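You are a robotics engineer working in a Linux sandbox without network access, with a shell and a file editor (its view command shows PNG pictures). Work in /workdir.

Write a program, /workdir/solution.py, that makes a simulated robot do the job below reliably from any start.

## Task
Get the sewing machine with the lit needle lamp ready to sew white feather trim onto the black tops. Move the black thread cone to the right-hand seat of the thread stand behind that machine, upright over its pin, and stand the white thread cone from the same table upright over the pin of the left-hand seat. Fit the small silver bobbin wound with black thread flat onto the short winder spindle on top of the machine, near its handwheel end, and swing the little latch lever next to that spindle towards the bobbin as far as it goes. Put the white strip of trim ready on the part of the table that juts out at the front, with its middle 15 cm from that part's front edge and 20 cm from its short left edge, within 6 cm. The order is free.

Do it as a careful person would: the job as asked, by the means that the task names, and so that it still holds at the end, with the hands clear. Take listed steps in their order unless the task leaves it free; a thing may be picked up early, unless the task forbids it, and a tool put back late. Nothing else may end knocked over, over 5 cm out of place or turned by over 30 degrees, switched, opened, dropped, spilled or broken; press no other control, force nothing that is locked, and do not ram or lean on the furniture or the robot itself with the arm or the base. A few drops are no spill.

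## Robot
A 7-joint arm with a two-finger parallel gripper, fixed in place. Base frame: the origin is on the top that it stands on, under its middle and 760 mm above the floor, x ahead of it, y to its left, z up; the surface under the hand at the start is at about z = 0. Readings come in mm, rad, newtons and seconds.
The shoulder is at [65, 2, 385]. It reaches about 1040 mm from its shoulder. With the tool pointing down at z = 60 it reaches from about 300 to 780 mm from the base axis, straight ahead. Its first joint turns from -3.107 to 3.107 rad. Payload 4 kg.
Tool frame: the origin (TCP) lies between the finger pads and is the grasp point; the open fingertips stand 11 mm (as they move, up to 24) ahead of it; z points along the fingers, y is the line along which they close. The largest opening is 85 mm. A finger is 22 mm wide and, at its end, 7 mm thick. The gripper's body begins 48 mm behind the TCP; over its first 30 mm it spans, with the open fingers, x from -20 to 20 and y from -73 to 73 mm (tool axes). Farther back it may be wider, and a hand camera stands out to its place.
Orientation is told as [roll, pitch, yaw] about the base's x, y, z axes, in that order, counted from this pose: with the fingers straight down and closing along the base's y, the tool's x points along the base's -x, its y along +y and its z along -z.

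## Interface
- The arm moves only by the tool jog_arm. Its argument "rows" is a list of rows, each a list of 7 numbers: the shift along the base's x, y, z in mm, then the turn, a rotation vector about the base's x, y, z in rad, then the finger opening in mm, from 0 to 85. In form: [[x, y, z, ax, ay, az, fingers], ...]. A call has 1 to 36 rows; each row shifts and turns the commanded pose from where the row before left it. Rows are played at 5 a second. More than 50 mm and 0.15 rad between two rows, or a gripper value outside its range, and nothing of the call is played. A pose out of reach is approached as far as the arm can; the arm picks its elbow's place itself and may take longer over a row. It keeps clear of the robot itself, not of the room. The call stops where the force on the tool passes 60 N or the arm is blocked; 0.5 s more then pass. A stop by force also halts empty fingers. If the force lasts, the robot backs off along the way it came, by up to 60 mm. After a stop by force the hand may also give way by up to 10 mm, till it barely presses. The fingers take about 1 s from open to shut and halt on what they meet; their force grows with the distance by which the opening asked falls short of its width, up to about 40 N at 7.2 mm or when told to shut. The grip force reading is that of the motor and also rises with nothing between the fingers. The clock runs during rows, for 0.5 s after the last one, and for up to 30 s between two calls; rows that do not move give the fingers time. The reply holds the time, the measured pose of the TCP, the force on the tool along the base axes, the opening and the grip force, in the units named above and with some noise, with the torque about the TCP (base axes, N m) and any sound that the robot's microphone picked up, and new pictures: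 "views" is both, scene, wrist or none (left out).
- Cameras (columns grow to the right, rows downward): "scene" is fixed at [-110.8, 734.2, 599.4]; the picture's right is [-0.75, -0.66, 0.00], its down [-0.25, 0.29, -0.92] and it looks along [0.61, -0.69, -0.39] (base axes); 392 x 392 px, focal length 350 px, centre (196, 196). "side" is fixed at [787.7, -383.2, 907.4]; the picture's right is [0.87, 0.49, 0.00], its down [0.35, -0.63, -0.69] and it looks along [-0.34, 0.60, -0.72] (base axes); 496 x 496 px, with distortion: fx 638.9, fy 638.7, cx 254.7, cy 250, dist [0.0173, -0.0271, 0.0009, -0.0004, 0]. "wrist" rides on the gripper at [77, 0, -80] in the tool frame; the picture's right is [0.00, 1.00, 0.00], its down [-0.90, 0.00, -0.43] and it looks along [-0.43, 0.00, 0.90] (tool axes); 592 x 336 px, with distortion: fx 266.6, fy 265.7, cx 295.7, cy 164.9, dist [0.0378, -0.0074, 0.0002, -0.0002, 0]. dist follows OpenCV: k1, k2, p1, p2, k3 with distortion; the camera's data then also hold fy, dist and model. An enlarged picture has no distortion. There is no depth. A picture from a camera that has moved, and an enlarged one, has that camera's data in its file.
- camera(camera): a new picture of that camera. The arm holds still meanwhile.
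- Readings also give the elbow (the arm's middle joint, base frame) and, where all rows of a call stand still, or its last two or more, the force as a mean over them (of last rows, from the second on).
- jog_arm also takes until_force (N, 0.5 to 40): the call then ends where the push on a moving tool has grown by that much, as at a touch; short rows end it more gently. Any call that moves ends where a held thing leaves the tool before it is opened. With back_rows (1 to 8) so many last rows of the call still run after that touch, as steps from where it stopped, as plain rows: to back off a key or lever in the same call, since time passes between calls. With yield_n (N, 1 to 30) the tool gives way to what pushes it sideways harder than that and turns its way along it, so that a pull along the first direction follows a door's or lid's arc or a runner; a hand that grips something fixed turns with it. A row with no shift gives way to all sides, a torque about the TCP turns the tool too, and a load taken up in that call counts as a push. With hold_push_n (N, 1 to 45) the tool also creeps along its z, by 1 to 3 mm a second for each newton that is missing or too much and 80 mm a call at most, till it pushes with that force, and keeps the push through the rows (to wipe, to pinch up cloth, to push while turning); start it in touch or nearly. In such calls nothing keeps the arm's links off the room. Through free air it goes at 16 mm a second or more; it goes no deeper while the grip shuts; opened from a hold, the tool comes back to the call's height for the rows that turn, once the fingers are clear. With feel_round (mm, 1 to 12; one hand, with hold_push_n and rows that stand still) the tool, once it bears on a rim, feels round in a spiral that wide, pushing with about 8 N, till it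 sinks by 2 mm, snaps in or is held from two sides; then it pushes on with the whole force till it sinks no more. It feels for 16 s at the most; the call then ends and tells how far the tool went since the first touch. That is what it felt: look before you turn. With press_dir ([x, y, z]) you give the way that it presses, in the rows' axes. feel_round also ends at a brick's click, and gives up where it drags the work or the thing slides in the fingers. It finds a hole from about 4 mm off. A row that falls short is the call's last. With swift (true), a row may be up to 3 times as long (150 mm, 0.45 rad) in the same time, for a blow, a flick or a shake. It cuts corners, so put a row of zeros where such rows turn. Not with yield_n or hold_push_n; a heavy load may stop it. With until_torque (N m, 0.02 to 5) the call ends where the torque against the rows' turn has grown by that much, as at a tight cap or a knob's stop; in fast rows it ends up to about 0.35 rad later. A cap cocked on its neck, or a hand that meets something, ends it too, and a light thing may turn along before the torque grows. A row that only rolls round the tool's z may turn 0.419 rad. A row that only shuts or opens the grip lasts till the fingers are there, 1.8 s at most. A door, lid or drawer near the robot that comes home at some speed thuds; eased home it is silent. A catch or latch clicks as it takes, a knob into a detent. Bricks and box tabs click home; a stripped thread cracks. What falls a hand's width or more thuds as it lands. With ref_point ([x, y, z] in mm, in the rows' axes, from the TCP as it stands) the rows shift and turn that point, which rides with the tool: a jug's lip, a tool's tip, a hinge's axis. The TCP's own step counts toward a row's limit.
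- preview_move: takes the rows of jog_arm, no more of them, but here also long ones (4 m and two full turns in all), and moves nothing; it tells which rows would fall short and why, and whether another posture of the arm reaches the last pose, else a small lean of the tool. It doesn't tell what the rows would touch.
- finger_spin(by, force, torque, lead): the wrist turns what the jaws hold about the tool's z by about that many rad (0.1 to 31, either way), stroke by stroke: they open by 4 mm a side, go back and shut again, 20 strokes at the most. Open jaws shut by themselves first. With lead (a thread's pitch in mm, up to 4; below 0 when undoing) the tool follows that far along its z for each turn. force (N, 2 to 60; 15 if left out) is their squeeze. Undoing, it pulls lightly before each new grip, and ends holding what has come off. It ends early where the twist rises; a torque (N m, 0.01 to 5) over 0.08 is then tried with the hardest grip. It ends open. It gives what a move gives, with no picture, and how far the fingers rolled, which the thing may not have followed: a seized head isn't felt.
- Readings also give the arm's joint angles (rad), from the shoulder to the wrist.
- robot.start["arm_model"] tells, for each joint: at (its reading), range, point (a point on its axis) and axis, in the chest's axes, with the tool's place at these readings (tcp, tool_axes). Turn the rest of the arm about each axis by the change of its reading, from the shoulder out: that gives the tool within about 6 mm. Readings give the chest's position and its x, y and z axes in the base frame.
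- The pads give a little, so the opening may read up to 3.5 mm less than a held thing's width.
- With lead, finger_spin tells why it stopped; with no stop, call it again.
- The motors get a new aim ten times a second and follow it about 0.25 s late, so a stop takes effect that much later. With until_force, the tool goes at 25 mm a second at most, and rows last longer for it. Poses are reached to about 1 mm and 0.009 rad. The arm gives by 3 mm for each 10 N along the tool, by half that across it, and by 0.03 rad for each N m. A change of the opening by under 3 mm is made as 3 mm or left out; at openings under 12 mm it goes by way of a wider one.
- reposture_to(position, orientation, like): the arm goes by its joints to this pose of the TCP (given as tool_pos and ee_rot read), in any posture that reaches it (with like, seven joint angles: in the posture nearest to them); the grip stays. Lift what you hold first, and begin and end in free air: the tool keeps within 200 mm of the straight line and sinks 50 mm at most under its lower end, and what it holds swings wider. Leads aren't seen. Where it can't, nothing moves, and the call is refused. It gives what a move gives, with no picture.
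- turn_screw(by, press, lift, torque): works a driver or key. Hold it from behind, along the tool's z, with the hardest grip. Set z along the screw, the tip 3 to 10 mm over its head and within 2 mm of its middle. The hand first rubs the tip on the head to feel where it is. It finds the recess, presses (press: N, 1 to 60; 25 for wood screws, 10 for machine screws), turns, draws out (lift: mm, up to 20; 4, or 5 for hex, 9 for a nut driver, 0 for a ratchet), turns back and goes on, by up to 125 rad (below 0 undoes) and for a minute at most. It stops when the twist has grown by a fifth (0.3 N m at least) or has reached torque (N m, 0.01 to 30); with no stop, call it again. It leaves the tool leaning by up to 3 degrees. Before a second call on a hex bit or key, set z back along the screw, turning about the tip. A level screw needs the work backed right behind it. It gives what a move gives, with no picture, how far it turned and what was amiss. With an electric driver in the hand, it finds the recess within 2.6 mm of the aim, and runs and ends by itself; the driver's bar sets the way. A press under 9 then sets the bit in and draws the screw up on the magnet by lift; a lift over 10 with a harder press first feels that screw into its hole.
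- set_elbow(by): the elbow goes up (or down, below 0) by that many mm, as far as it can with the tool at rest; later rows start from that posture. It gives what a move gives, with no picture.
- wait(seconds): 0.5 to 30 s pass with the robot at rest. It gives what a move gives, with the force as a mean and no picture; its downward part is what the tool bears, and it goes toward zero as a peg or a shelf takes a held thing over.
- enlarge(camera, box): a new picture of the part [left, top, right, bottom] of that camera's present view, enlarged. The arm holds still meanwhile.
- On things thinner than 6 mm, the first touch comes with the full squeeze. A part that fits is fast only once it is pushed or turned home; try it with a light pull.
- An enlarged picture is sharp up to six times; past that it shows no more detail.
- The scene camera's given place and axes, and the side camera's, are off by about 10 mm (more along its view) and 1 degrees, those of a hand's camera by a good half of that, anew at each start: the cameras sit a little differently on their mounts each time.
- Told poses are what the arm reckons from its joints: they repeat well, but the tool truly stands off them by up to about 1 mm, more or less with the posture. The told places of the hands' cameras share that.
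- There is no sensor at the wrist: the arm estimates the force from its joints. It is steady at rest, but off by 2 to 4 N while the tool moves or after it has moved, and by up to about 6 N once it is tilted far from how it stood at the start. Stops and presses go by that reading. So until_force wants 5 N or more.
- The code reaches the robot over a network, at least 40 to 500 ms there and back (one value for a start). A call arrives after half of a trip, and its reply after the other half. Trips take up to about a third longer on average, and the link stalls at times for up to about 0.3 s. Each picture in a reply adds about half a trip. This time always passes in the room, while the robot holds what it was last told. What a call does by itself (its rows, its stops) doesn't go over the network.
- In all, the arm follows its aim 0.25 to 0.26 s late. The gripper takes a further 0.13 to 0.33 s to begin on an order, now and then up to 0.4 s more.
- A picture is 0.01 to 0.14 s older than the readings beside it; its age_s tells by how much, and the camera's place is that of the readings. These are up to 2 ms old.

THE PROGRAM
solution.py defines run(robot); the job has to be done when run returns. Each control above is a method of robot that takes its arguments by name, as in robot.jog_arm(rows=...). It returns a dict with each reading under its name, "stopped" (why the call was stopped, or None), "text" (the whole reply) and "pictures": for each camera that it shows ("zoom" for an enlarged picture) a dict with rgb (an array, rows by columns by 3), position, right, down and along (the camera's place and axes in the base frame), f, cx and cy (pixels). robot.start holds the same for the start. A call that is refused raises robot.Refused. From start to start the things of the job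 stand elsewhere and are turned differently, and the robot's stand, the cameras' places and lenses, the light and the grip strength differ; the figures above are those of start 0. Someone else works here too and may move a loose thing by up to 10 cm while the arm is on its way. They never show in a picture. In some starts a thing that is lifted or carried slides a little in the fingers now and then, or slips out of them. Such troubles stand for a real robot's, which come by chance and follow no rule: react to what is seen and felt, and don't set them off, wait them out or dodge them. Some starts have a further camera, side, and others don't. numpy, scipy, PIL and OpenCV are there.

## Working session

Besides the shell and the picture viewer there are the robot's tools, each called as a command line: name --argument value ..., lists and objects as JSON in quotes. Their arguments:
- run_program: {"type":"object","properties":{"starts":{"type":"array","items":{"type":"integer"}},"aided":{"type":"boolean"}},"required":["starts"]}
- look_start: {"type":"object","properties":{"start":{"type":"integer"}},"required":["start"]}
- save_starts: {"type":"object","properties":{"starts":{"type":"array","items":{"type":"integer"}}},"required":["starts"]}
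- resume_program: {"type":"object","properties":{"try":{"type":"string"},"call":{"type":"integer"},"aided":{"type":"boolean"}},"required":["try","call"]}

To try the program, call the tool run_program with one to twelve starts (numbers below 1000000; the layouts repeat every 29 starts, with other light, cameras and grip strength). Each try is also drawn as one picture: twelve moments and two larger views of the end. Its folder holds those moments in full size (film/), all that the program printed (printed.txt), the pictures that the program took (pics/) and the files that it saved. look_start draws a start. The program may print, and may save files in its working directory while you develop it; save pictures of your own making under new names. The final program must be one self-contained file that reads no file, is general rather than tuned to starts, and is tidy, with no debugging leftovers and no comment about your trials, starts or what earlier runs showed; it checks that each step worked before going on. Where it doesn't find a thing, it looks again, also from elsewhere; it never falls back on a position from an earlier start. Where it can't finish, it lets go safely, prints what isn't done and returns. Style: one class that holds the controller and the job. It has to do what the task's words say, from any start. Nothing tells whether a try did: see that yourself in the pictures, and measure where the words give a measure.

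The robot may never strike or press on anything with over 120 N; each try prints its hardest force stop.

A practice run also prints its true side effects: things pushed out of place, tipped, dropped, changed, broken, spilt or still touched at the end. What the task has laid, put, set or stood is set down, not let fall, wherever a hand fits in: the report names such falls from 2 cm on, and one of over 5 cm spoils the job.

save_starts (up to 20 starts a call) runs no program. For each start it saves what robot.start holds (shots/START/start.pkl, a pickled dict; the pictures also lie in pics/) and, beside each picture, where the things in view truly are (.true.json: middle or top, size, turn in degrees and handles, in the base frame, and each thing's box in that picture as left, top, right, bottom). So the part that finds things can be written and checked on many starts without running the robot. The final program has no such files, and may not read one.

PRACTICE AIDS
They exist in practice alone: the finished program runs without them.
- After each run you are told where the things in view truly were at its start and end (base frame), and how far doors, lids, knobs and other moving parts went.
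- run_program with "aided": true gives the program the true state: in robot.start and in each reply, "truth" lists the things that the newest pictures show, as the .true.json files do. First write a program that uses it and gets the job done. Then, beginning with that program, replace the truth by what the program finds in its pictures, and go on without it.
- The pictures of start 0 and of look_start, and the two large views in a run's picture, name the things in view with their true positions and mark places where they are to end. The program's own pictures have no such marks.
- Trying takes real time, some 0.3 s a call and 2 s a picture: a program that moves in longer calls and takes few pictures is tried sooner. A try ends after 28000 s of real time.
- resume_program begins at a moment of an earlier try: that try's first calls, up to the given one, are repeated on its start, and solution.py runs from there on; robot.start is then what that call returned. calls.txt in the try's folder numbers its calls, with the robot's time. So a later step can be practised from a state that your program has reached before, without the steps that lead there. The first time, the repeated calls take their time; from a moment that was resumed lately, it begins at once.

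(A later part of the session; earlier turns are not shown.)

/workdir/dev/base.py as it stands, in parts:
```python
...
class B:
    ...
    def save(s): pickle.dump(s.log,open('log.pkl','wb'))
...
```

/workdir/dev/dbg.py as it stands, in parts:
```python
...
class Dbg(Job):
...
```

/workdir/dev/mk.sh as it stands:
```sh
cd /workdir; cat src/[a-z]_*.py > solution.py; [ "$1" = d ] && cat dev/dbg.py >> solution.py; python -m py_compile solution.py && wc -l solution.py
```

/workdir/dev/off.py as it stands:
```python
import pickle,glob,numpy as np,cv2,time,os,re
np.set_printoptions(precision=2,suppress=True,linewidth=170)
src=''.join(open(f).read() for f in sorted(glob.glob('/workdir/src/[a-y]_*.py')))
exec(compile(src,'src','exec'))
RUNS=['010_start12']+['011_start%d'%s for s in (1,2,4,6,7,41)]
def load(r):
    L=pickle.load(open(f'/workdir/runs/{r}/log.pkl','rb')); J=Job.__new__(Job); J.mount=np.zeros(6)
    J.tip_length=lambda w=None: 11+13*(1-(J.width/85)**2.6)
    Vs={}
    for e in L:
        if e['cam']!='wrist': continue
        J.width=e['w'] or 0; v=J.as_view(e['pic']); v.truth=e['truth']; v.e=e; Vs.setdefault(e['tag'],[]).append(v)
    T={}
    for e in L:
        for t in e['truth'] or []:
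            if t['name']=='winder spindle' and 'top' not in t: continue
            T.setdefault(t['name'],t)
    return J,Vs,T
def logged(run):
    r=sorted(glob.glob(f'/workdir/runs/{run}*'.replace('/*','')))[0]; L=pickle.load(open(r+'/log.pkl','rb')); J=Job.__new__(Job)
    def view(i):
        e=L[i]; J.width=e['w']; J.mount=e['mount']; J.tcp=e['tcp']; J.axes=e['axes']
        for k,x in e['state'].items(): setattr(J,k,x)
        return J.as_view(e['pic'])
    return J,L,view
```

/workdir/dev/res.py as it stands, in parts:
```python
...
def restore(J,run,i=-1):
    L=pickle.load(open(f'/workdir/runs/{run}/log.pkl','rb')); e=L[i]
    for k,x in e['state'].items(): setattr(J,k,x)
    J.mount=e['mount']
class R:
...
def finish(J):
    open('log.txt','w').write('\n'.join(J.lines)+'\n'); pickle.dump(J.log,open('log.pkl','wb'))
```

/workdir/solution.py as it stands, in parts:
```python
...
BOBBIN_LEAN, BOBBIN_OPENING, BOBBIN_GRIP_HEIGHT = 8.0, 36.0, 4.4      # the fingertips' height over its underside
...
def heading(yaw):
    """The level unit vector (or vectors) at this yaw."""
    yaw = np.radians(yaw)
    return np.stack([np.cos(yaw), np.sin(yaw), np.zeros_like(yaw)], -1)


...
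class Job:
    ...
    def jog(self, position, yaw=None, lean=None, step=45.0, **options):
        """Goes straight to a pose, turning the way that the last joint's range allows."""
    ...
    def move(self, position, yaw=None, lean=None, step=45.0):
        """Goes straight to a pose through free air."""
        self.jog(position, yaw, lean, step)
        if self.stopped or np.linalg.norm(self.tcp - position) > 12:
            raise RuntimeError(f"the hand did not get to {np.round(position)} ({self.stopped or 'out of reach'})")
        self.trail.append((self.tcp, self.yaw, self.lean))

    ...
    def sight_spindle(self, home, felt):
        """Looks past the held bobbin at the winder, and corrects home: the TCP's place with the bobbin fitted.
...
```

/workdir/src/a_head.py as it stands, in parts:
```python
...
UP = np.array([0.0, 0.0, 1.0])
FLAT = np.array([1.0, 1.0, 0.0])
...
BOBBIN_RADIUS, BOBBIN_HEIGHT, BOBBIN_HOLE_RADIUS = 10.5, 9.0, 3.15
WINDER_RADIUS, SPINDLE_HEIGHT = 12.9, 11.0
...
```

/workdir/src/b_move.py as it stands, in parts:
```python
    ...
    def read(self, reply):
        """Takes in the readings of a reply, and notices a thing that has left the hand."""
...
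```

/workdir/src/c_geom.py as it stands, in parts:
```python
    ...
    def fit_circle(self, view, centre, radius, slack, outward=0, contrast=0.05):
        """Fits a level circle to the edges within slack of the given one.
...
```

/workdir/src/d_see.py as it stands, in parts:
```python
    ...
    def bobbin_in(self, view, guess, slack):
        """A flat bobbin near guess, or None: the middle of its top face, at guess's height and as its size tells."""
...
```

```bash
cd /workdir; sed -n 95,135p runs/055_start150/calls.txt | tr '\n' ';'; echo; ls runs/055_start150/pics | head -70 | tr '\n' ' '; echo; sed -n 110,215p runs/055_start158/calls.txt | tr '\n' ';'; echo; ls runs/055_start158/pics | grep png | tr '\n' ' '
```

```text
95 146.1 s enlarge;96 147.3 s jog_arm;97 149.0 s jog_arm;98 149.2 s enlarge;99 150.4 s jog_arm;100 152.4 s jog_arm;101 153.3 s jog_arm;102 155.1 s jog_arm;103 156.4 s jog_arm;104 156.6 s enlarge;105 158.5 s jog_arm;106 161.4 s jog_arm;107 162.8 s jog_arm;108 164.3 s jog_arm;109 165.8 s jog_arm;110 168.2 s jog_arm;111 170.4 s jog_arm;112 172.1 s jog_arm;113 172.3 s enlarge;114 173.5 s jog_arm;115 175.2 s jog_arm;116 175.4 s enlarge;117 176.6 s jog_arm;118 176.9 s enlarge;119 180.7 s jog_arm;120 180.9 s camera;121 181.3 s enlarge;122 181.9 s enlarge;123 182.6 s enlarge;124 183.2 s enlarge;125 186.1 s jog_arm;126 186.3 s camera;127 186.7 s enlarge;128 187.4 s enlarge;129 188.2 s enlarge;130 189.8 s jog_arm;131 191.3 s jog_arm;132 192.5 s jog_arm;133 195.8 s jog_arm;134 197.4 s jog_arm;135 197.7 s enlarge;
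000_scene.json 000_scene.png 000_side.json 000_side.png 000_wrist.json 000_wrist.png 004_wrist.json 004_wrist.png 007_wrist.json 007_wrist.png 009_wrist.json 009_wrist.png 012_zoom.json 012_zoom.png 014_zoom.json 014_zoom.png 017_zoom.json 017_zoom.png 019_zoom.json 019_zoom.png 022_zoom.json 022_zoom.png 024_zoom.json 024_zoom.png 026_zoom.json 026_zoom.png 033_wrist.json 033_wrist.png 036_wrist.json 036_wrist.png 038_wrist.json 038_wrist.png 040_wrist.json 040_wrist.png 043_wrist.json 043_wrist.png 045_wrist.json 045_wrist.png 047_wrist.json 047_wrist.png 050_wrist.json 050_wrist.png 066_wrist.json 066_wrist.png 068_wrist.json 068_wrist.png 070_wrist.json 070_wrist.png 073_wrist.json 073_wrist.png 076_wrist.json 076_wrist.png 078_wrist.json 078_wrist.png 082_wrist.json 082_wrist.png 084_wrist.json 084_wrist.png 086_wrist.json 086_wrist.png 100_wrist.json 100_wrist.png 102_wrist.json 102_wrist.png 105_wrist.json 105_wrist.png 106_zoom.json 106_zoom.png 107_zoom.json 107_zoom.png 
110 136.8 s jog_arm;111 136.9 s enlarge;112 137.8 s jog_arm;113 139.0 s jog_arm;114 139.7 s jog_arm;115 141.3 s jog_arm;116 142.5 s jog_arm;117 142.5 s enlarge;118 143.9 s jog_arm;119 145.0 s jog_arm;120 146.3 s jog_arm;121 147.7 s jog_arm;122 149.9 s jog_arm;123 151.8 s jog_arm;124 153.9 s jog_arm;125 153.9 s camera;126 154.1 s enlarge;127 154.7 s enlarge;128 155.3 s enlarge;129 155.9 s enlarge;130 156.4 s enlarge;131 158.5 s jog_arm;132 158.6 s camera;133 158.7 s enlarge;134 161.2 s jog_arm;135 162.6 s jog_arm;136 170.5 s jog_arm;137 171.7 s jog_arm;138 172.6 s jog_arm;139 174.1 s jog_arm;140 174.9 s jog_arm;141 176.5 s jog_arm;142 179.0 s jog_arm;143 181.6 s jog_arm;144 183.0 s jog_arm;145 183.8 s jog_arm;146 185.9 s jog_arm;147 186.8 s jog_arm;148 186.9 s camera;149 187.0 s enlarge;150 187.6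 s enlarge;151 188.1 s enlarge;152 188.5 s enlarge;153 189.6 s jog_arm;154 189.7 s camera;155 189.8 s enlarge;156 192.0 s jog_arm;157 194.5 s jog_arm;158 194.6 s enlarge;159 195.5 s jog_arm;160 196.2 s jog_arm;161 196.3 s enlarge;162 197.9 s jog_arm;163 199.1 s jog_arm;164 199.9 s jog_arm;165 201.4 s jog_arm;166 202.6 s jog_arm;167 202.7 s enlarge;168 203.9 s jog_arm;169 206.4 s jog_arm;170 209.1 s jog_arm;171 209.2 s enlarge;172 210.0 s jog_arm;173 212.9 s jog_arm;174 213.6 s jog_arm;175 213.7 s enlarge;176 214.6 s jog_arm;177 217.3 s jog_arm;178 218.0 s jog_arm;179 218.1 s enlarge;180 218.9 s jog_arm;181 221.4 s jog_arm;182 222.2 s jog_arm;183 222.2 s enlarge;184 223.1 s jog_arm;185 226.0 s jog_arm;186 226.8 s jog_arm;187 226.9 s enlarge;188 227.8 s jog_arm;189 230.4 s jog_arm;190 231.2 s jog_arm;191 231.2 s enlarge;192 232.2 s jog_arm;193 234.5 s jog_arm;194 235.2 s jog_arm;195 235.3 s enlarge;196 236.2 s jog_arm;197 239.5 s jog_arm;198 240.2 s jog_arm;199 240.3 s enlarge;200 241.1 s jog_arm;201 246.2 s jog_arm;202 247.5 s jog_arm;203 248.5 s jog_arm;204 249.4 s jog_arm;205 249.4 s enlarge;206 250.9 s jog_arm;207 253.5 s jog_arm;208 256.1 s jog_arm;209 256.1 s enlarge;210 258.6 s jog_arm;211 261.1 s jog_arm;212 263.9 s jog_arm;213 264.6 s jog_arm;214 268.4 s jog_arm;215 272.7 s jog_arm;
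000_scene.png 000_side.png 000_wrist.png 004_wrist.png 007_wrist.png 009_wrist.png 011_zoom.png 014_zoom.png 016_zoom.png 018_zoom.png 021_zoom.png 023_zoom.png 026_zoom.png 032_wrist.png 034_wrist.png 037_wrist.png 039_wrist.png 041_wrist.png 044_wrist.png 046_wrist.png 048_wrist.png 058_wrist.png 061_wrist.png 063_wrist.png 078_wrist.png 081_wrist.png 083_wrist.png 085_wrist.png 088_wrist.png 090_wrist.png 094_wrist.png 096_wrist.png 098_wrist.png 112_wrist.png 114_wrist.png 117_wrist.png 118_zoom.png 119_zoom.png 120_zoom.png 121_zoom.png 122_zoom.png 124_wrist.png 125_zoom.png 129_zoom.png 132_zoom.png 139_zoom.png 148_wrist.png 149_zoom.png 150_zoom.png 151_zoom.png 152_zoom.png 153_zoom.png 155_wrist.png 156_zoom.png 174_wrist.png 175_zoom.png 176_zoom.png 177_zoom.png 178_zoom.png 180_wrist.png 181_zoom.png 185_zoom.png 188_zoom.png 195_zoom.png 199_zoom.png 204_zoom.png 208_zoom.png 212_zoom.png 217_zoom.png 221_zoom.png 225_zoom.png 230_zoom.png 236_zoom.png 241_zoom.png 254_zoom.png 258_wrist.png 260_wrist.png 263_wrist.png 266_wrist.png 277_wrist.png 
```

View /workdir/runs/055_start150/film.png

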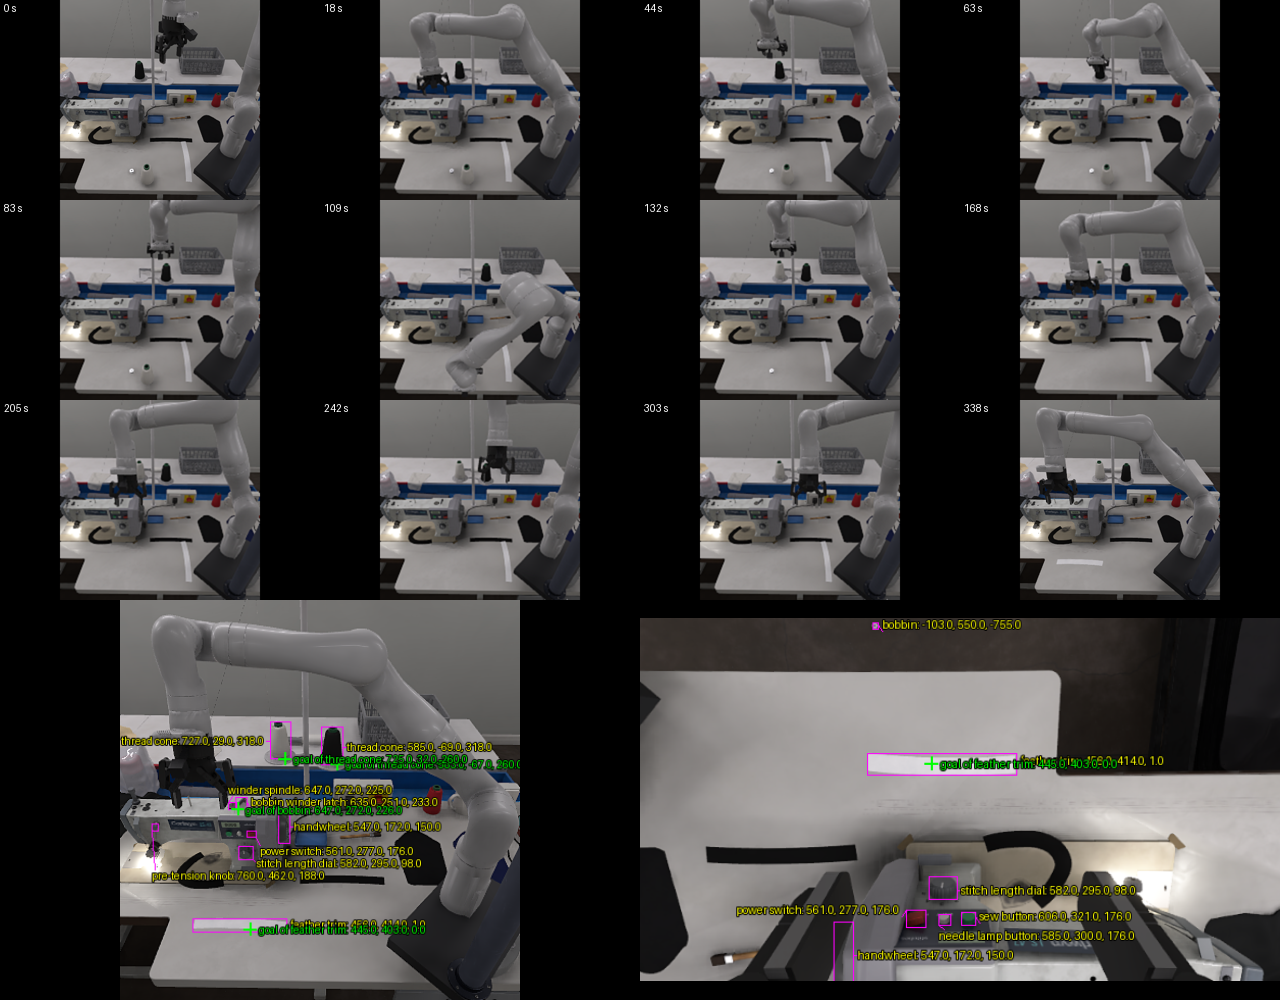

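View /workdir/runs/055_start158/film.png

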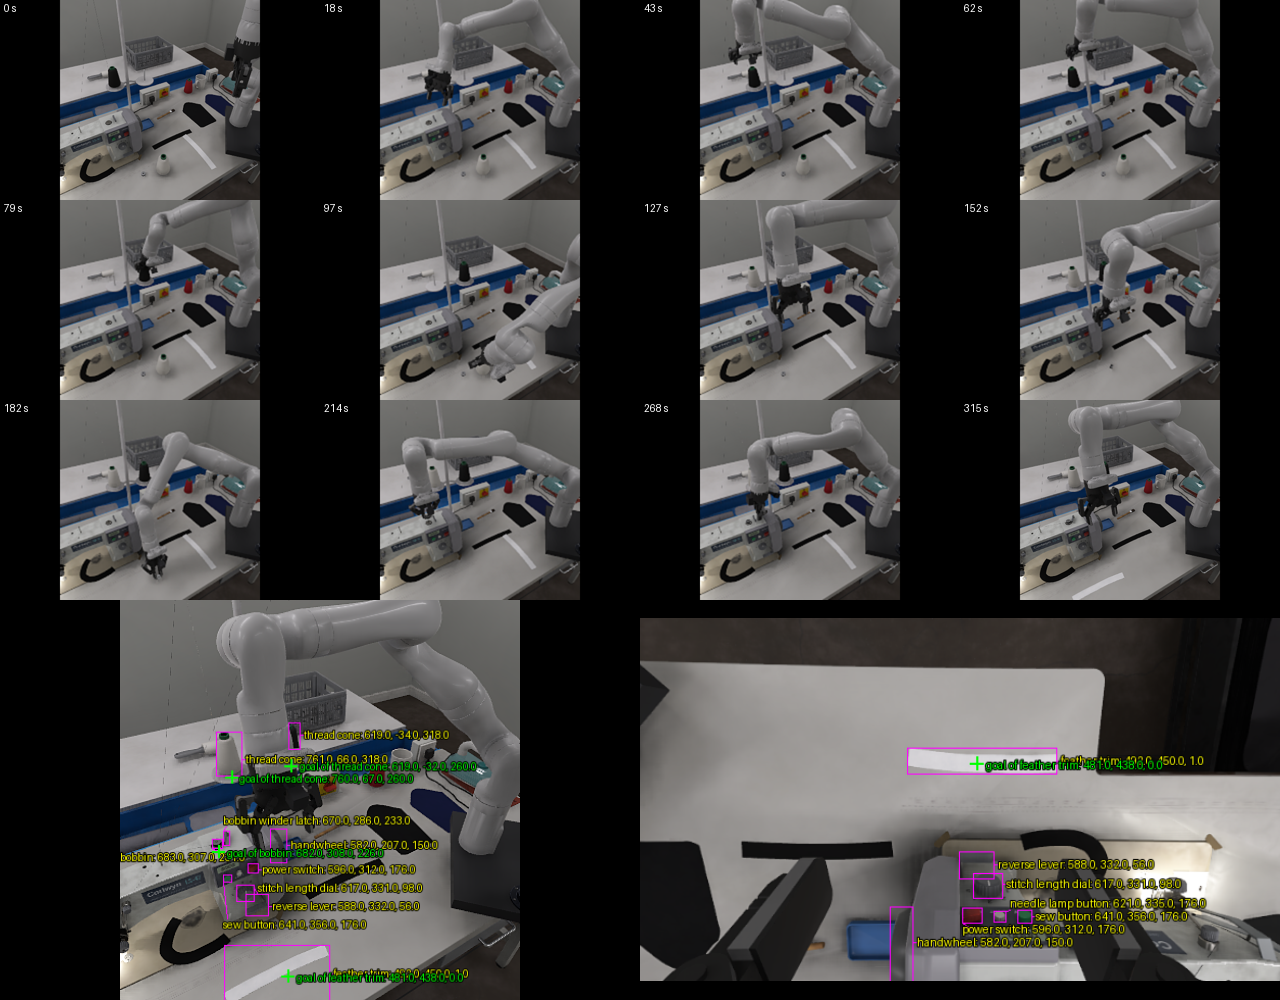

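```bash
cd /workdir/dev; cat > s158.py <<'E'
from off import *
import json
from PIL import Image
d='/workdir/runs/055_start158/pics/'
ims=[]
for n in (195,199,204,208,212,217,221,225,230):
    j=json.load(open(d+f'{n:03d}_zoom.json')); im=np.array(Image.open(d+f'{n:03d}_zoom.png').convert('RGB')); ims.append(cv2.resize(im,(420,238)))
    print(n,im.shape,{k:(np.round(v,2).tolist() if isinstance(v,list) else v) for k,v in j.items() if k in('position','along','f')})
Image.fromarray(np.vstack([np.hstack(ims[i:i+3]) for i in (0,3,6)])).save('a.png')
E
python s158.py
```

```text
195 (335, 592, 3) {'position': [358.0, 450.6, 122.0], 'along': [0.39, -0.39, -0.83], 'f': 1315.8}
199 (335, 592, 3) {'position': [620.4, 370.9, 352.7], 'along': [0.39, -0.39, -0.83], 'f': 826.1}
204 (335, 592, 3) {'position': [619.1, 371.4, 351.9], 'along': [0.38, -0.4, -0.83], 'f': 826.8}
208 (335, 592, 3) {'position': [619.8, 370.2, 352.1], 'along': [0.39, -0.39, -0.84], 'f': 826.8}
212 (335, 592, 3) {'position': [618.9, 371.0, 352.3], 'along': [0.39, -0.39, -0.84], 'f': 826.1}
217 (335, 592, 3) {'position': [618.3, 369.9, 352.7], 'along': [0.39, -0.38, -0.84], 'f': 826.1}
221 (335, 592, 3) {'position': [619.0, 370.9, 352.3], 'along': [0.39, -0.39, -0.84], 'f': 826.8}
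225 (335, 592, 3) {'position': [618.3, 371.2, 351.4], 'along': [0.39, -0.39, -0.83], 'f': 826.8}
230 (335, 592, 3) {'position': [619.0, 371.6, 352.1], 'along': [0.38, -0.39, -0.84], 'f': 834.4}
```

View /workdir/dev/a.png

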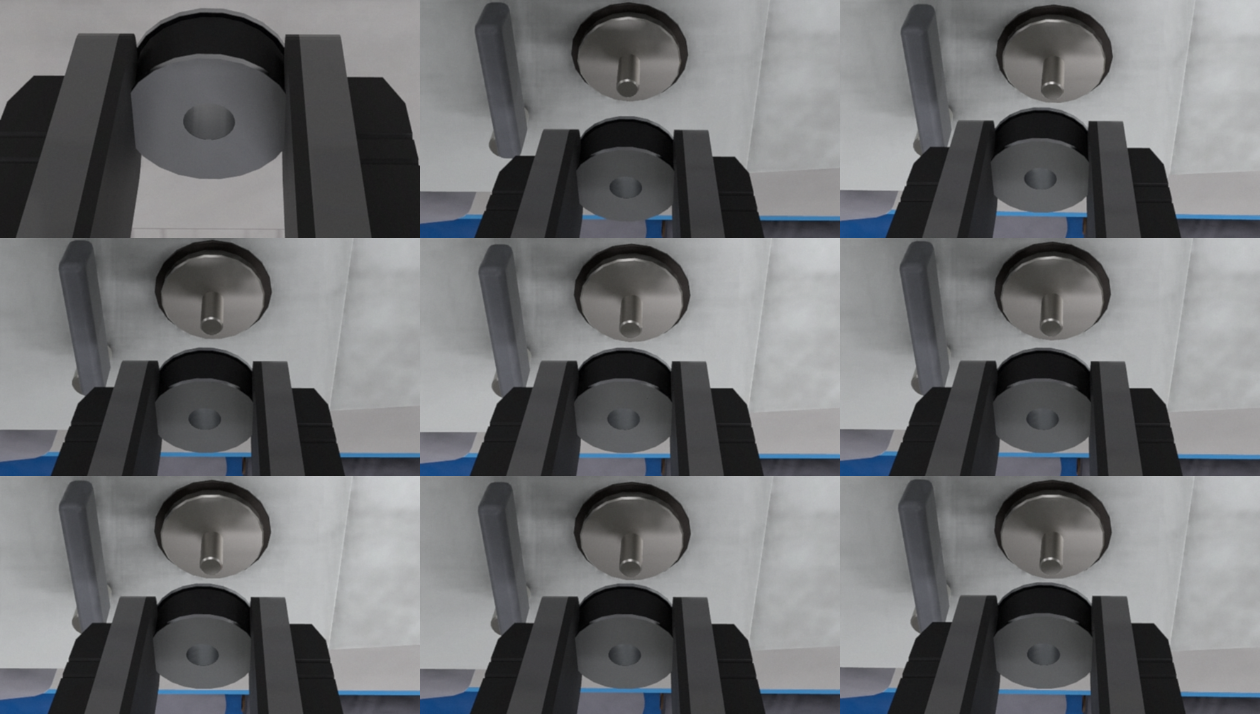

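```bash
cd /workdir/dev; cat > land3.py <<'E'
from off import *
import sys
back=np.array([1,-1,0])/2**.5; left=np.array([1,1,0])/2**.5; B=np.array([back,left,UP])
E1=[];E2=[];EX=[];HV=[];LD=[]
for d in sorted(sum([glob.glob(f'/workdir/runs/{a}*') for a in sys.argv[1:]],[])):
    run=d.split('/')[-1]; J,L,view=logged(run); T=open(d+'/log.txt').read().splitlines()
    P=lambda l: np.array(eval(re.search(r'\[[^\]]*\]',l).group()))
    touch=[P(l) for l in T if 'feel_for_spindle touch' in l]; hover=[P(l) for l in T if 'fit_bobbin feel_for_spindle' in l]
    idx=[i for i,e in enumerate(L) if e['tag']=='sight_spindle']; fin=touch[-1]
    out=[]
    for k,i in enumerate(idx):
        v=view(i); top=J.winder+UP*BOBBIN_HEIGHT+J.tcp-(fin*UP+J.tcp*FLAT)
        b=J.bobbin_in(v,top,7); w,r,share=J.fit_circle(v,J.winder,WINDER_RADIUS,4,outward=-1,contrast=0.1)
        if not b or share<.5: out.append(f'none {bool(b)} {share:.2f}'); continue
        h1=J.tcp+w+UP*BOBBIN_HEIGHT-b.by_size; h2=J.tcp+w+UP*BOBBIN_HEIGHT-b.top
        e1,e2=B@(h1-fin),B@(h2-fin)
        if k==0: E1.append(e1); E2.append(e2); EX.append(B@(touch[0]-h1)); HV.append(B@(hover[0]-h1))
        LD.append((*(B@(touch[k]-h2))[:2],k==len(idx)-1))
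        out.append('size(%.1f %.1f z%.1f) felt(%.1f %.1f) hov(%.1f %.1f) land(%.1f %.1f)'%(*e1,*e2[:2],*(B@(hover[k]-fin))[:2],*(B@(touch[k]-fin))[:2]))
    print(run[-3:],'\n    '.join(out))
for n,a in (('size',E1),('felt',E2),('hover-aim',HV),('land-aim',EX)): a=np.array(a); print(n,a.mean(0),a.std(0))
E
python land3.py 053 054
```

```text
125 size(0.6 -0.3 z-0.3) felt(0.2 -0.3) hov(-1.1 -0.5) land(0.0 0.0)
126 size(0.2 -0.6 z-0.2) felt(-0.0 -0.6) hov(0.0 0.3) land(0.0 0.0)
127 size(-0.3 0.6 z-0.6) felt(-0.9 0.6) hov(-0.4 0.2) land(0.0 0.0)
128 size(-1.0 -0.7 z0.5) felt(-0.5 -0.7) hov(-1.3 -0.9) land(-1.3 -0.7)
    size(-0.9 -0.8 z0.4) felt(-0.4 -0.8) hov(0.0 -0.6) land(0.0 0.0)
129 size(0.3 0.3 z-1.0) felt(-0.9 0.4) hov(-0.1 -0.0) land(0.0 0.0)
130 size(0.4 0.2 z-0.6) felt(-0.2 0.2) hov(-0.1 -0.1) land(0.0 0.0)
131 size(-0.6 -0.1 z-0.8) felt(-1.4 -0.2) hov(-0.3 -0.3) land(0.0 0.0)
132 size(-0.5 -0.5 z-1.8) felt(-2.5 -0.6) hov(-0.1 -0.6) land(0.0 0.0)
133 size(0.1 -0.5 z-0.7) felt(-0.6 -0.4) hov(-0.2 -0.2) land(0.0 0.0)
134 size(0.3 -0.1 z-1.2) felt(-0.8 -0.1) hov(-0.0 -0.3) land(0.0 0.0)
135 size(-0.4 -0.5 z-0.8) felt(-1.2 -0.5) hov(-0.0 -0.3) land(0.0 0.0)
136 size(1.3 0.5 z-1.4) felt(-0.2 0.6) hov(1.2 1.1) land(1.6 1.3)
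    size(1.0 0.4 z-1.6) felt(-0.7 0.5) hov(-0.8 1.0) land(-0.4 1.0)
    size(1.4 0.4 z-1.6) felt(-0.4 0.5) hov(-0.2 0.4) land(-0.9 0.4)
    size(0.5 0.3 z-0.6) felt(-0.1 0.3) hov(0.2 0.1) land(0.0 0.0)
137 size(-0.2 -0.5 z0.0) felt(-0.2 -0.5) hov(-0.6 0.3) land(-0.6 0.7)
    size(-0.2 -0.6 z-0.3) felt(-0.5 -0.6) hov(-0.4 0.1) land(-0.5 0.4)
    size(-0.8 -0.5 z0.3) felt(-0.5 -0.5) hov(-0.1 0.5) land(-0.2 0.2)
    size(-0.2 -0.5 z-0.4) felt(-0.6 -0.5) hov(0.1 -0.2) land(0.0 0.0)
138 size(0.2 0.1 z-0.6) felt(-0.4 0.1) hov(0.1 -0.2) land(0.0 0.0)
139 size(0.9 -0.2 z-1.9) felt(-1.1 -0.2) hov(0.8 0.9) land(0.3 0.7)
    size(0.3 -0.0 z-1.1) felt(-0.8 -0.0) hov(-1.6 0.9) land(-1.3 0.8)
    size(0.6 -0.4 z-2.2) felt(-1.7 -0.4) hov(-1.4 -0.1) land(-1.3 0.3)
    size(0.4 -0.3 z-1.9) felt(-1.5 -0.3) hov(-1.4 -0.3) land(-1.1 0.1)
    size(0.7 -0.3 z-1.5) felt(-0.9 -0.3) hov(-1.3 -0.3) land(-1.0 -0.1)
    size(1.3 -0.7 z-1.7) felt(-0.5 -0.6) hov(0.1 0.0) land(0.0 0.0)
140 size(-0.5 -0.7 z0.5) felt(-0.0 -0.6) hov(-0.5 -0.6) land(-0.8 -0.6)
    size(-0.4 -0.5 z0.0) felt(-0.4 -0.5) hov(-0.6 0.0) land(-0.4 0.2)
    size(-0.5 -0.7 z0.2) felt(-0.4 -0.7) hov(0.2 -0.1) land(0.0 0.0)
141 size(-0.2 -0.3 z-1.0) felt(-1.3 -0.3) hov(0.3 0.3) land(0.7 0.1)
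    size(-0.5 -0.5 z-0.1) felt(-0.6 -0.5) hov(-0.7 -0.1) land(0.0 0.0)
142 size(-0.9 -0.3 z0.4) felt(-0.4 -0.4) hov(-1.0 -0.3) land(-0.8 0.1)
    size(-1.0 -0.2 z0.5) felt(-0.5 -0.3) hov(0.0 0.1) land(0.0 0.0)
143 size(0.2 -0.2 z-0.3) felt(-0.1 -0.2) hov(-0.1 0.6) land(0.0 0.0)
144 size(0.7 0.4 z-0.1) felt(0.6 0.4) hov(1.1 0.3) land(0.8 0.6)
    size(0.8 -0.4 z-0.9) felt(-0.2 -0.4) hov(-0.1 0.2) land(0.2 0.2)
    size(1.7 -0.0 z-1.1) felt(0.4 -0.0) hov(-0.1 -0.6) land(0.0 0.0)
145 size(-0.2 -0.3 z0.6) felt(0.5 -0.3) hov(0.0 -0.7) land(-0.6 -0.3)
    size(0.2 -0.3 z0.1) felt(0.3 -0.3) hov(-0.3 -0.0) land(0.0 0.0)
146 size(-0.1 -0.4 z-0.5) felt(-0.6 -0.4) hov(0.1 -0.4) land(0.0 0.0)
147 size(-1.0 -0.0 z0.7) felt(-0.3 -0.0) hov(-1.3 0.2) land(-1.4 0.6)
    size(-0.7 -0.3 z0.4) felt(-0.3 -0.3) hov(-0.6 -0.2) land(-1.0 -0.1)
    size(0.3 -0.1 z-0.6) felt(-0.3 -0.1) hov(-1.0 0.1) land(-1.2 -0.1)
    size(-0.6 -0.2 z0.2) felt(-0.4 -0.1) hov(0.5 -0.2) land(0.0 0.0)
148 size(0.5 -0.5 z-1.1) felt(-0.6 -0.4) hov(-0.4 -0.4) land(0.0 0.0)
size [-0.01 -0.19 -0.5 ] [0.59 0.36 0.71]
felt [-0.54 -0.19 -0.  ] [0.65 0.37 0.  ]
hover-aim [-0.16  0.12 15.63] [0.46 0.43 0.35]
land-aim [-0.07  0.3   5.1 ] [0.39 0.39 5.19]
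```

```bash
cd /workdir; cp solution.py dev/bak/solution_055.py; cat dev/res.py dev/x7.py dev/which.txt; grep -n "sight_spindle" runs/054_start138/log.txt | head -3 | cut -c1-200; awk '$2>135 && $2<150' runs/054_start138/calls.txt | tr '\n' ';'
```

```text
# dev: state restore for resumed runs
def restore(J,run,i=-1):
    L=pickle.load(open(f'/workdir/runs/{run}/log.pkl','rb')); e=L[i]
    for k,x in e['state'].items(): setattr(J,k,x)
    J.mount=e['mount']
class R:
    def __init__(s,r): s.r=r; s.start=r.camera(camera='wrist'); s.start={**r.start,**s.start}
    def __getattr__(s,k): return getattr(s.r,k)
def finish(J):
    open('log.txt','w').write('\n'.join(J.lines)+'\n'); pickle.dump(J.log,open('log.pkl','wb'))
def run(robot):
    J=Dbg(R(robot)); run=open('/workdir/dev/which.txt').read().strip(); restore(J,run)
    J.opening=0.0; J.held=J.width; J.yaw,J.lean=J.facing,BOBBIN_LEAN
    rng=np.random.default_rng(0); base=J.tcp.copy(); E=[]
    for k in range(14):
        aim=base+UP*20+rng.normal(size=3)*FLAT; e=[]
        J.jog(J.tcp+UP*8)
        J.jog(aim+UP*5); e.append(J.tcp-aim)
        if k%2:
            J.jog(aim+UP*2,step=1.5); e.append(J.tcp-aim)
            J.read(robot.wait(seconds=0.5)); e.append(J.tcp-aim)
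        J.touch(aim-UP*1,step=1.5); e.append(J.tcp-aim)
        J.read(robot.wait(seconds=0.5)); e.append(J.tcp-aim)
        J.touch(aim-UP*11,step=1.5); e.append(J.tcp-aim)
        print(k,' | '.join('%.1f %.1f'%(x[0],x[1]) for x in e))
    finish(J)
050_start121
152: 132.8   . sight_spindle move [682.1, 308.8, 284.7] w 19.6    [('bobbin', [684.0, 307.0, 261.0], 1)] q 0.6 1.1 0.3 0.5 -0.1 1.5 1.9
153: 132.8 PIC 40 sight_spindle
111 138.0 s jog_arm;112 139.3 s jog_arm;113 140.3 s jog_arm;114 141.2 s jog_arm;115 141.3 s enlarge;116 142.7 s jog_arm;117 145.2 s jog_arm;118 147.8 s jog_arm;119 147.8 s enlarge;
```

```bash
cd /workdir; awk '$2>129 && $2<140' runs/054_start138/calls.txt | tr '\n' ';'; echo; awk '$1>129 && $1<140' runs/054_start138/log.txt | cut -c1-170
cat > dev/x8.py <<'E'
def run(robot):
    J=Dbg(R(robot)); restore(J,'054_start138')
    J.opening=0.0; J.held=J.width; J.yaw,J.lean=J.facing,BOBBIN_LEAN
    def ang():
        t=[t for t in robot.camera(camera='wrist').get('truth') or [] if t['name']=='winder spindle' and 'top' not in t]
        return t[0] if t else None
    print(ang())
    def a():
        t=ang()
        return next((v for k,v in t.items() if k in('turned_to','at','angle','value','joint','opening')),t) if t else np.nan
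    home=J.sight_spindle(J.tcp-UP*31,False)
    for k in range(16):
        style=k//4
        aim=home+heading(J.facing+90*k+45)*1.6
        J.jog(aim+UP*15); a0=a()
        J.touch((aim+J.tcp)/2*FLAT+UP*(aim[2]+6),step=1.0 if style<2 else 0.5,force=6 if style<2 else 5); a1=a(); z=J.tcp[2]-home[2]; F=J.reply['ft_force']
        if style%2: J.jog(J.tcp+UP*2.5,step=0.8)
        J.move(home+UP*31,step=25); a2=a()
        print(style,'z %.1f'%z,F,a0,a1,a2)
    finish(J)
E
cat src/[a-z]_*.py dev/dbg.py dev/res.py dev/x8.py > solution.py; python - <<'E'
import json,glob
j=json.load(open(sorted(glob.glob('/workdir/shots/1/pics/*side.true.json')+glob.glob('/workdir/shots/1/*side.true.json')+glob.glob('/workdir/shots/*/pics/*wrist.true.json'))[0]))
t=j if isinstance(j,list) else j.get('things',j)
print([x for x in t if 'spindle' in x['name']])
E
```

```text
107 130.4 s jog_arm;108 132.8 s jog_arm;109 132.8 s enlarge;110 133.7 s jog_arm;111 138.0 s jog_arm;112 139.3 s jog_arm;
 130.4   . fit_bobbin move [459.7, 347.8, 297.6] w 20.4    [('bobbin', [461.0, 346.0, 274.0], 1)] q 1.0 0.6 0.3 1.4 -0.0 1.2 1.7
 132.8   . sight_spindle move [682.1, 308.8, 284.7] w 19.6    [('bobbin', [684.0, 307.0, 261.0], 1)] q 0.6 1.1 0.3 0.5 -0.1 1.5 1.9
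 132.8 PIC 40 sight_spindle
 132.8 = bobbin_in {'top': [682.65, 307.48, 266.74], 'by_size': [682.74, 307.39, 266.62]}
 133.7   . fit_bobbin feel_for_spindle [680.5, 309.1, 269.6] w 19.6    [('bobbin', [682.0, 307.0, 246.0], 1)] q 0.6 1.1 0.3 0.6 -0.1 1.5 1.9
 138.0   . feel_for_spindle touch [680.6, 309.3, 254.4] w 19.6 stopped in row 19: the force on the tool changed by as much as was ask   [('bobbin', [682.0, 307.0, 231.0],
 139.3   . release fingers [680.9, 309.5, 254.2] w 27.2    [('bobbin', [682.0, 307.0, 231.0], 0)] q 0.6 1.1 0.3 0.6 -0.1 1.5 1.9
[{'name': 'winder spindle', 'top': [647.0, 272.0, 226.0], 'size': [24.0, 24.0], 'yaw': -135.0}]
```

```bash
cd /workdir; python - <<'E'
import json,glob
for f in sorted(glob.glob('/workdir/shots/*/pics/*wrist.true.json'))[:40]:
    j=json.load(open(f)); t=j if isinstance(j,list) else j.get('things',j)
    x=[x for x in t if 'spindle' in x['name'] and 'top' not in x]
    if x: print(x); break
E
```

```text
[{'name': 'winder spindle', 'centre': [612.0, 237.0, 225.0], 'moves': 'turns', 'axis': [0.0, 0.0, 1.0], 'pivot': [612.0, 237.0, 225.0], 'now': 0.0, 'shut_open': [0.0, 360.0], 'box': [340, 222, 354, 233]}]
```

resume_program --try "054_start138" --call 108 --aided true

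```text
start 138: the program ran to its end; ended at 223 s after 108 calls; force stops 0; side effects: bobbin black is still touched; picture: runs/056_start138/film.png
truly, at the start (base frame, mm): thread cone middle [760.0, 67.0, 318.0], turned -135.0 degrees; thread stand second seat top [619.0, -32.0, 260.0], turned -135.0 degrees; thread cone middle [380.0, 307.0, 58.0], turned -171.0 degrees; thread stand first seat top [760.0, 67.0, 260.0], turned -135.0 degrees; bobbin middle [456.0, 400.0, 5.0], turned -168.0 degrees; winder spindle top [682.0, 308.0, 226.0], turned -135.0 degrees; bobbin winder latch middle [664.0, 283.0, 233.0], turned to 0.0 degrees (shut 0.0, open 26.0); feather trim middle [247.0, 177.0, 1.0], its own corners [[149.0, 257.0, 1.0], [332.0, 82.0, 2.0], [350.0, 106.0, 1.0], [172.0, 276.0, 1.0]], 100% lying open; sewing table front strip top [170.0, 156.0, 0.0], turned -135.0 degrees
truly, at the end (base frame, mm): thread cone middle [618.0, -32.0, 318.0], turned -135.0 degrees; thread stand second seat top [619.0, -32.0, 260.0], turned -135.0 degrees; thread cone middle [761.0, 66.0, 318.0], turned -172.0 degrees; thread stand first seat top [760.0, 67.0, 260.0], turned -135.0 degrees; bobbin middle [682.0, 308.0, 262.0], turned -159.0 degrees; winder spindle top [682.0, 308.0, 226.0], turned -135.0 degrees; bobbin winder latch middle [664.0, 283.0, 233.0], turned to 0.0 degrees (shut 0.0, open 26.0); feather trim middle [247.0, 177.0, 1.0], its own corners [[149.0, 257.0, 1.0], [332.0, 82.0, 2.0], [350.0, 106.0, 1.0], [172.0, 276.0, 1.0]], 100% lying open; sewing table front strip top [170.0, 156.0, 0.0], turned -135.0 degrees; winder spindle middle [682.0, 308.0, 225.0], turned to -20.4 degrees (shut 0.0, open 360.0); sew button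 middle [641.0, 356.0, 176.0], slid to -0.0 (shut 0.0, open 3.0); needle lamp button middle [621.0, 335.0, 176.0], slid to -0.0 (shut 0.0, open 3.0); power switch middle [596.0, 312.0, 176.0], turned to 14.0 degrees (shut -14.0, open 14.0); handwheel middle [582.0, 207.0, 150.0], turned to 0.0 degrees (shut 0.0, open 360.0); stitch length dial middle [617.0, 331.0, 98.0], turned to 0.0 degrees (shut -90.0, open 90.0); pre-tension knob middle [796.0, 497.0, 188.0], turned to 90.0 degrees (shut 0.0, open 180.0)
truly, parts that move: bobbin winder latch turns from 0 (shut) to 26 (open) degrees: 0 at the start, 0 to 0 on the way, 0 at the end; power switch turns from -14 (shut) to 14 (open) degrees: 14 at the start, 14 to 14 on the way, 14 at the end; handwheel turns from 0 (shut) to 360 (open) degrees: 0 at the start, 0 to 0 on the way, 0 at the end; winder spindle turns from 0 (shut) to 360 (open) degrees: 0 at the start, -20.4 to 13 on the way, -20.4 at the end; needle lamp button slides from 0 (shut) to 3 (open) mm: -0 at the start, -0 to -0 on the way, -0 at the end; sew button slides from 0 (shut) to 3 (open) mm: -0 at the start, -0 to -0 on the way, -0 at the end; stitch length dial turns from -90 (shut) to 90 (open) degrees: 0 at the start, 0 to 0 on the way, 0 at the end; pre-tension knob turns from 0 (shut) to 180 (open) degrees: 90 at the start, 90 to 90 on the way, 90 at the end
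 'turns', 'axis': [0.0, 0.0, 1.0], 'pivot': [682.0, 308.0, 225.0], 'now': -11.5, 'shut_open': [0.0, 360.0]} {'name': 'winder spindle', 'centre': [682.0, 308.0, 225.0], 'moves': 'turns', 'axis': [0.0, 0.0, 1.0], 'pivot': [682.0, 308.0, 225.0], 'now': -11.5, 'shut_open': [0.0, 360.0]}
3 z 11.6 [0.0, 0.2, -1.0] {'name': 'winder spindle', 'centre': [682.0, 308.0, 225.0], 'moves': 'turns', 'axis': [0.0, 0.0, 1.0], 'pivot': [682.0, 308.0, 225.0], 'now': -11.5, 'shut_open': [0.0, 360.0]} {'name': 'winder spindle', 'centre': [682.0, 308.0, 225.0], 'moves': 'turns', 'axis': [0.0, 0.0, 1.0], 'pivot': [682.0, 308.0, 225.0], 'now': -17.1, 'shut_open': [0.0, 360.0]} {'name': 'winder spindle', 'centre': [682.0, 308.0, 225.0], 'moves': 'turns', 'axis': [0.0, 0.0, 1.0], 'pivot': [682.0, 308.0, 225.0], 'now': -17.1, 'shut_open': [0.0, 360.0]}
3 z 11.4 [-2.2, 0.6, 0.5] {'name': 'winder spindle', 'centre': [682.0, 308.0, 225.0], 'moves': 'turns', 'axis': [0.0, 0.0, 1.0], 'pivot': [682.0, 308.0, 225.0], 'now': -17.1, 'shut_open': [0.0, 360.0]} {'name': 'winder spindle', 'centre': [682.0, 308.0, 225.0], 'moves': 'turns', 'axis': [0.0, 0.0, 1.0], 'pivot': [682.0, 308.0, 225.0], 'now': -17.1, 'shut_open': [0.0, 360.0]} {'name': 'winder spindle', 'centre': [682.0, 308.0, 225.0], 'moves': 'turns', 'axis': [0.0, 0.0, 1.0], 'pivot': [682.0, 308.0, 225.0], 'now': -17.1, 'shut_open': [0.0, 360.0]}
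3 z 11.5 [-0.4, 0.1, 0.7] {'name': 'winder spindle', 'centre': [682.0, 308.0, 225.0], 'moves': 'turns', 'axis': [0.0, 0.0, 1.0], 'pivot': [682.0, 308.0, 225.0], 'now': -17.1, 'shut_open': [0.0, 360.0]} {'name': 'winder spindle', 'centre': [682.0, 308.0, 225.0], 'moves': 'turns', 'axis': [0.0, 0.0, 1.0], 'pivot': [682.0, 308.0, 225.0], 'now': -20.4, 'shut_open': [0.0, 360.0]} {'name': 'winder spindle', 'centre': [682.0, 308.0, 225.0], 'moves': 'turns', 'axis': [0.0, 0.0, 1.0], 'pivot': [682.0, 308.0, 225.0], 'now': -20.4, 'shut_open': [0.0, 360.0]}
3 z 11.6 [-1.1, 0.4, 0.9] {'name': 'winder spindle', 'centre': [682.0, 308.0, 225.0], 'moves': 'turns', 'axis': [0.0, 0.0, 1.0], 'pivot': [682.0, 308.0, 225.0], 'now': -20.4, 'shut_open': [0.0, 360.0]} {'name': 'winder spindle', 'centre': [682.0, 308.0, 225.0], 'moves': 'turns', 'axis': [0.0, 0.0, 1.0], 'pivot': [682.0, 308.0, 225.0], 'now': -20.4, 'shut_open': [0.0, 360.0]} {'name': 'winder spindle', 'centre': [682.0, 308.0, 225.0], 'moves': 'turns', 'axis': [0.0, 0.0, 1.0], 'pivot': [682.0, 308.0, 225.0], 'now': -20.4, 'shut_open': [0.0, 360.0]}
```

```bash
cd /workdir; cp solution.py dev/bak/exp_056.py; sh dev/mk.sh; md5sum solution.py dev/bak/solution_055.py; wc -l solution.py; ls runs | tail -15
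```

```text
1116 solution.py
d129d429ab708ea525d9ff092e97f4bf  solution.py
d129d429ab708ea525d9ff092e97f4bf  dev/bak/solution_055.py
1116 solution.py
054_start147
054_start148
055_start149
055_start150
055_start151
055_start152
055_start153
055_start154
055_start155
055_start156
055_start157
055_start158
055_start159
055_start160
056_start138
```

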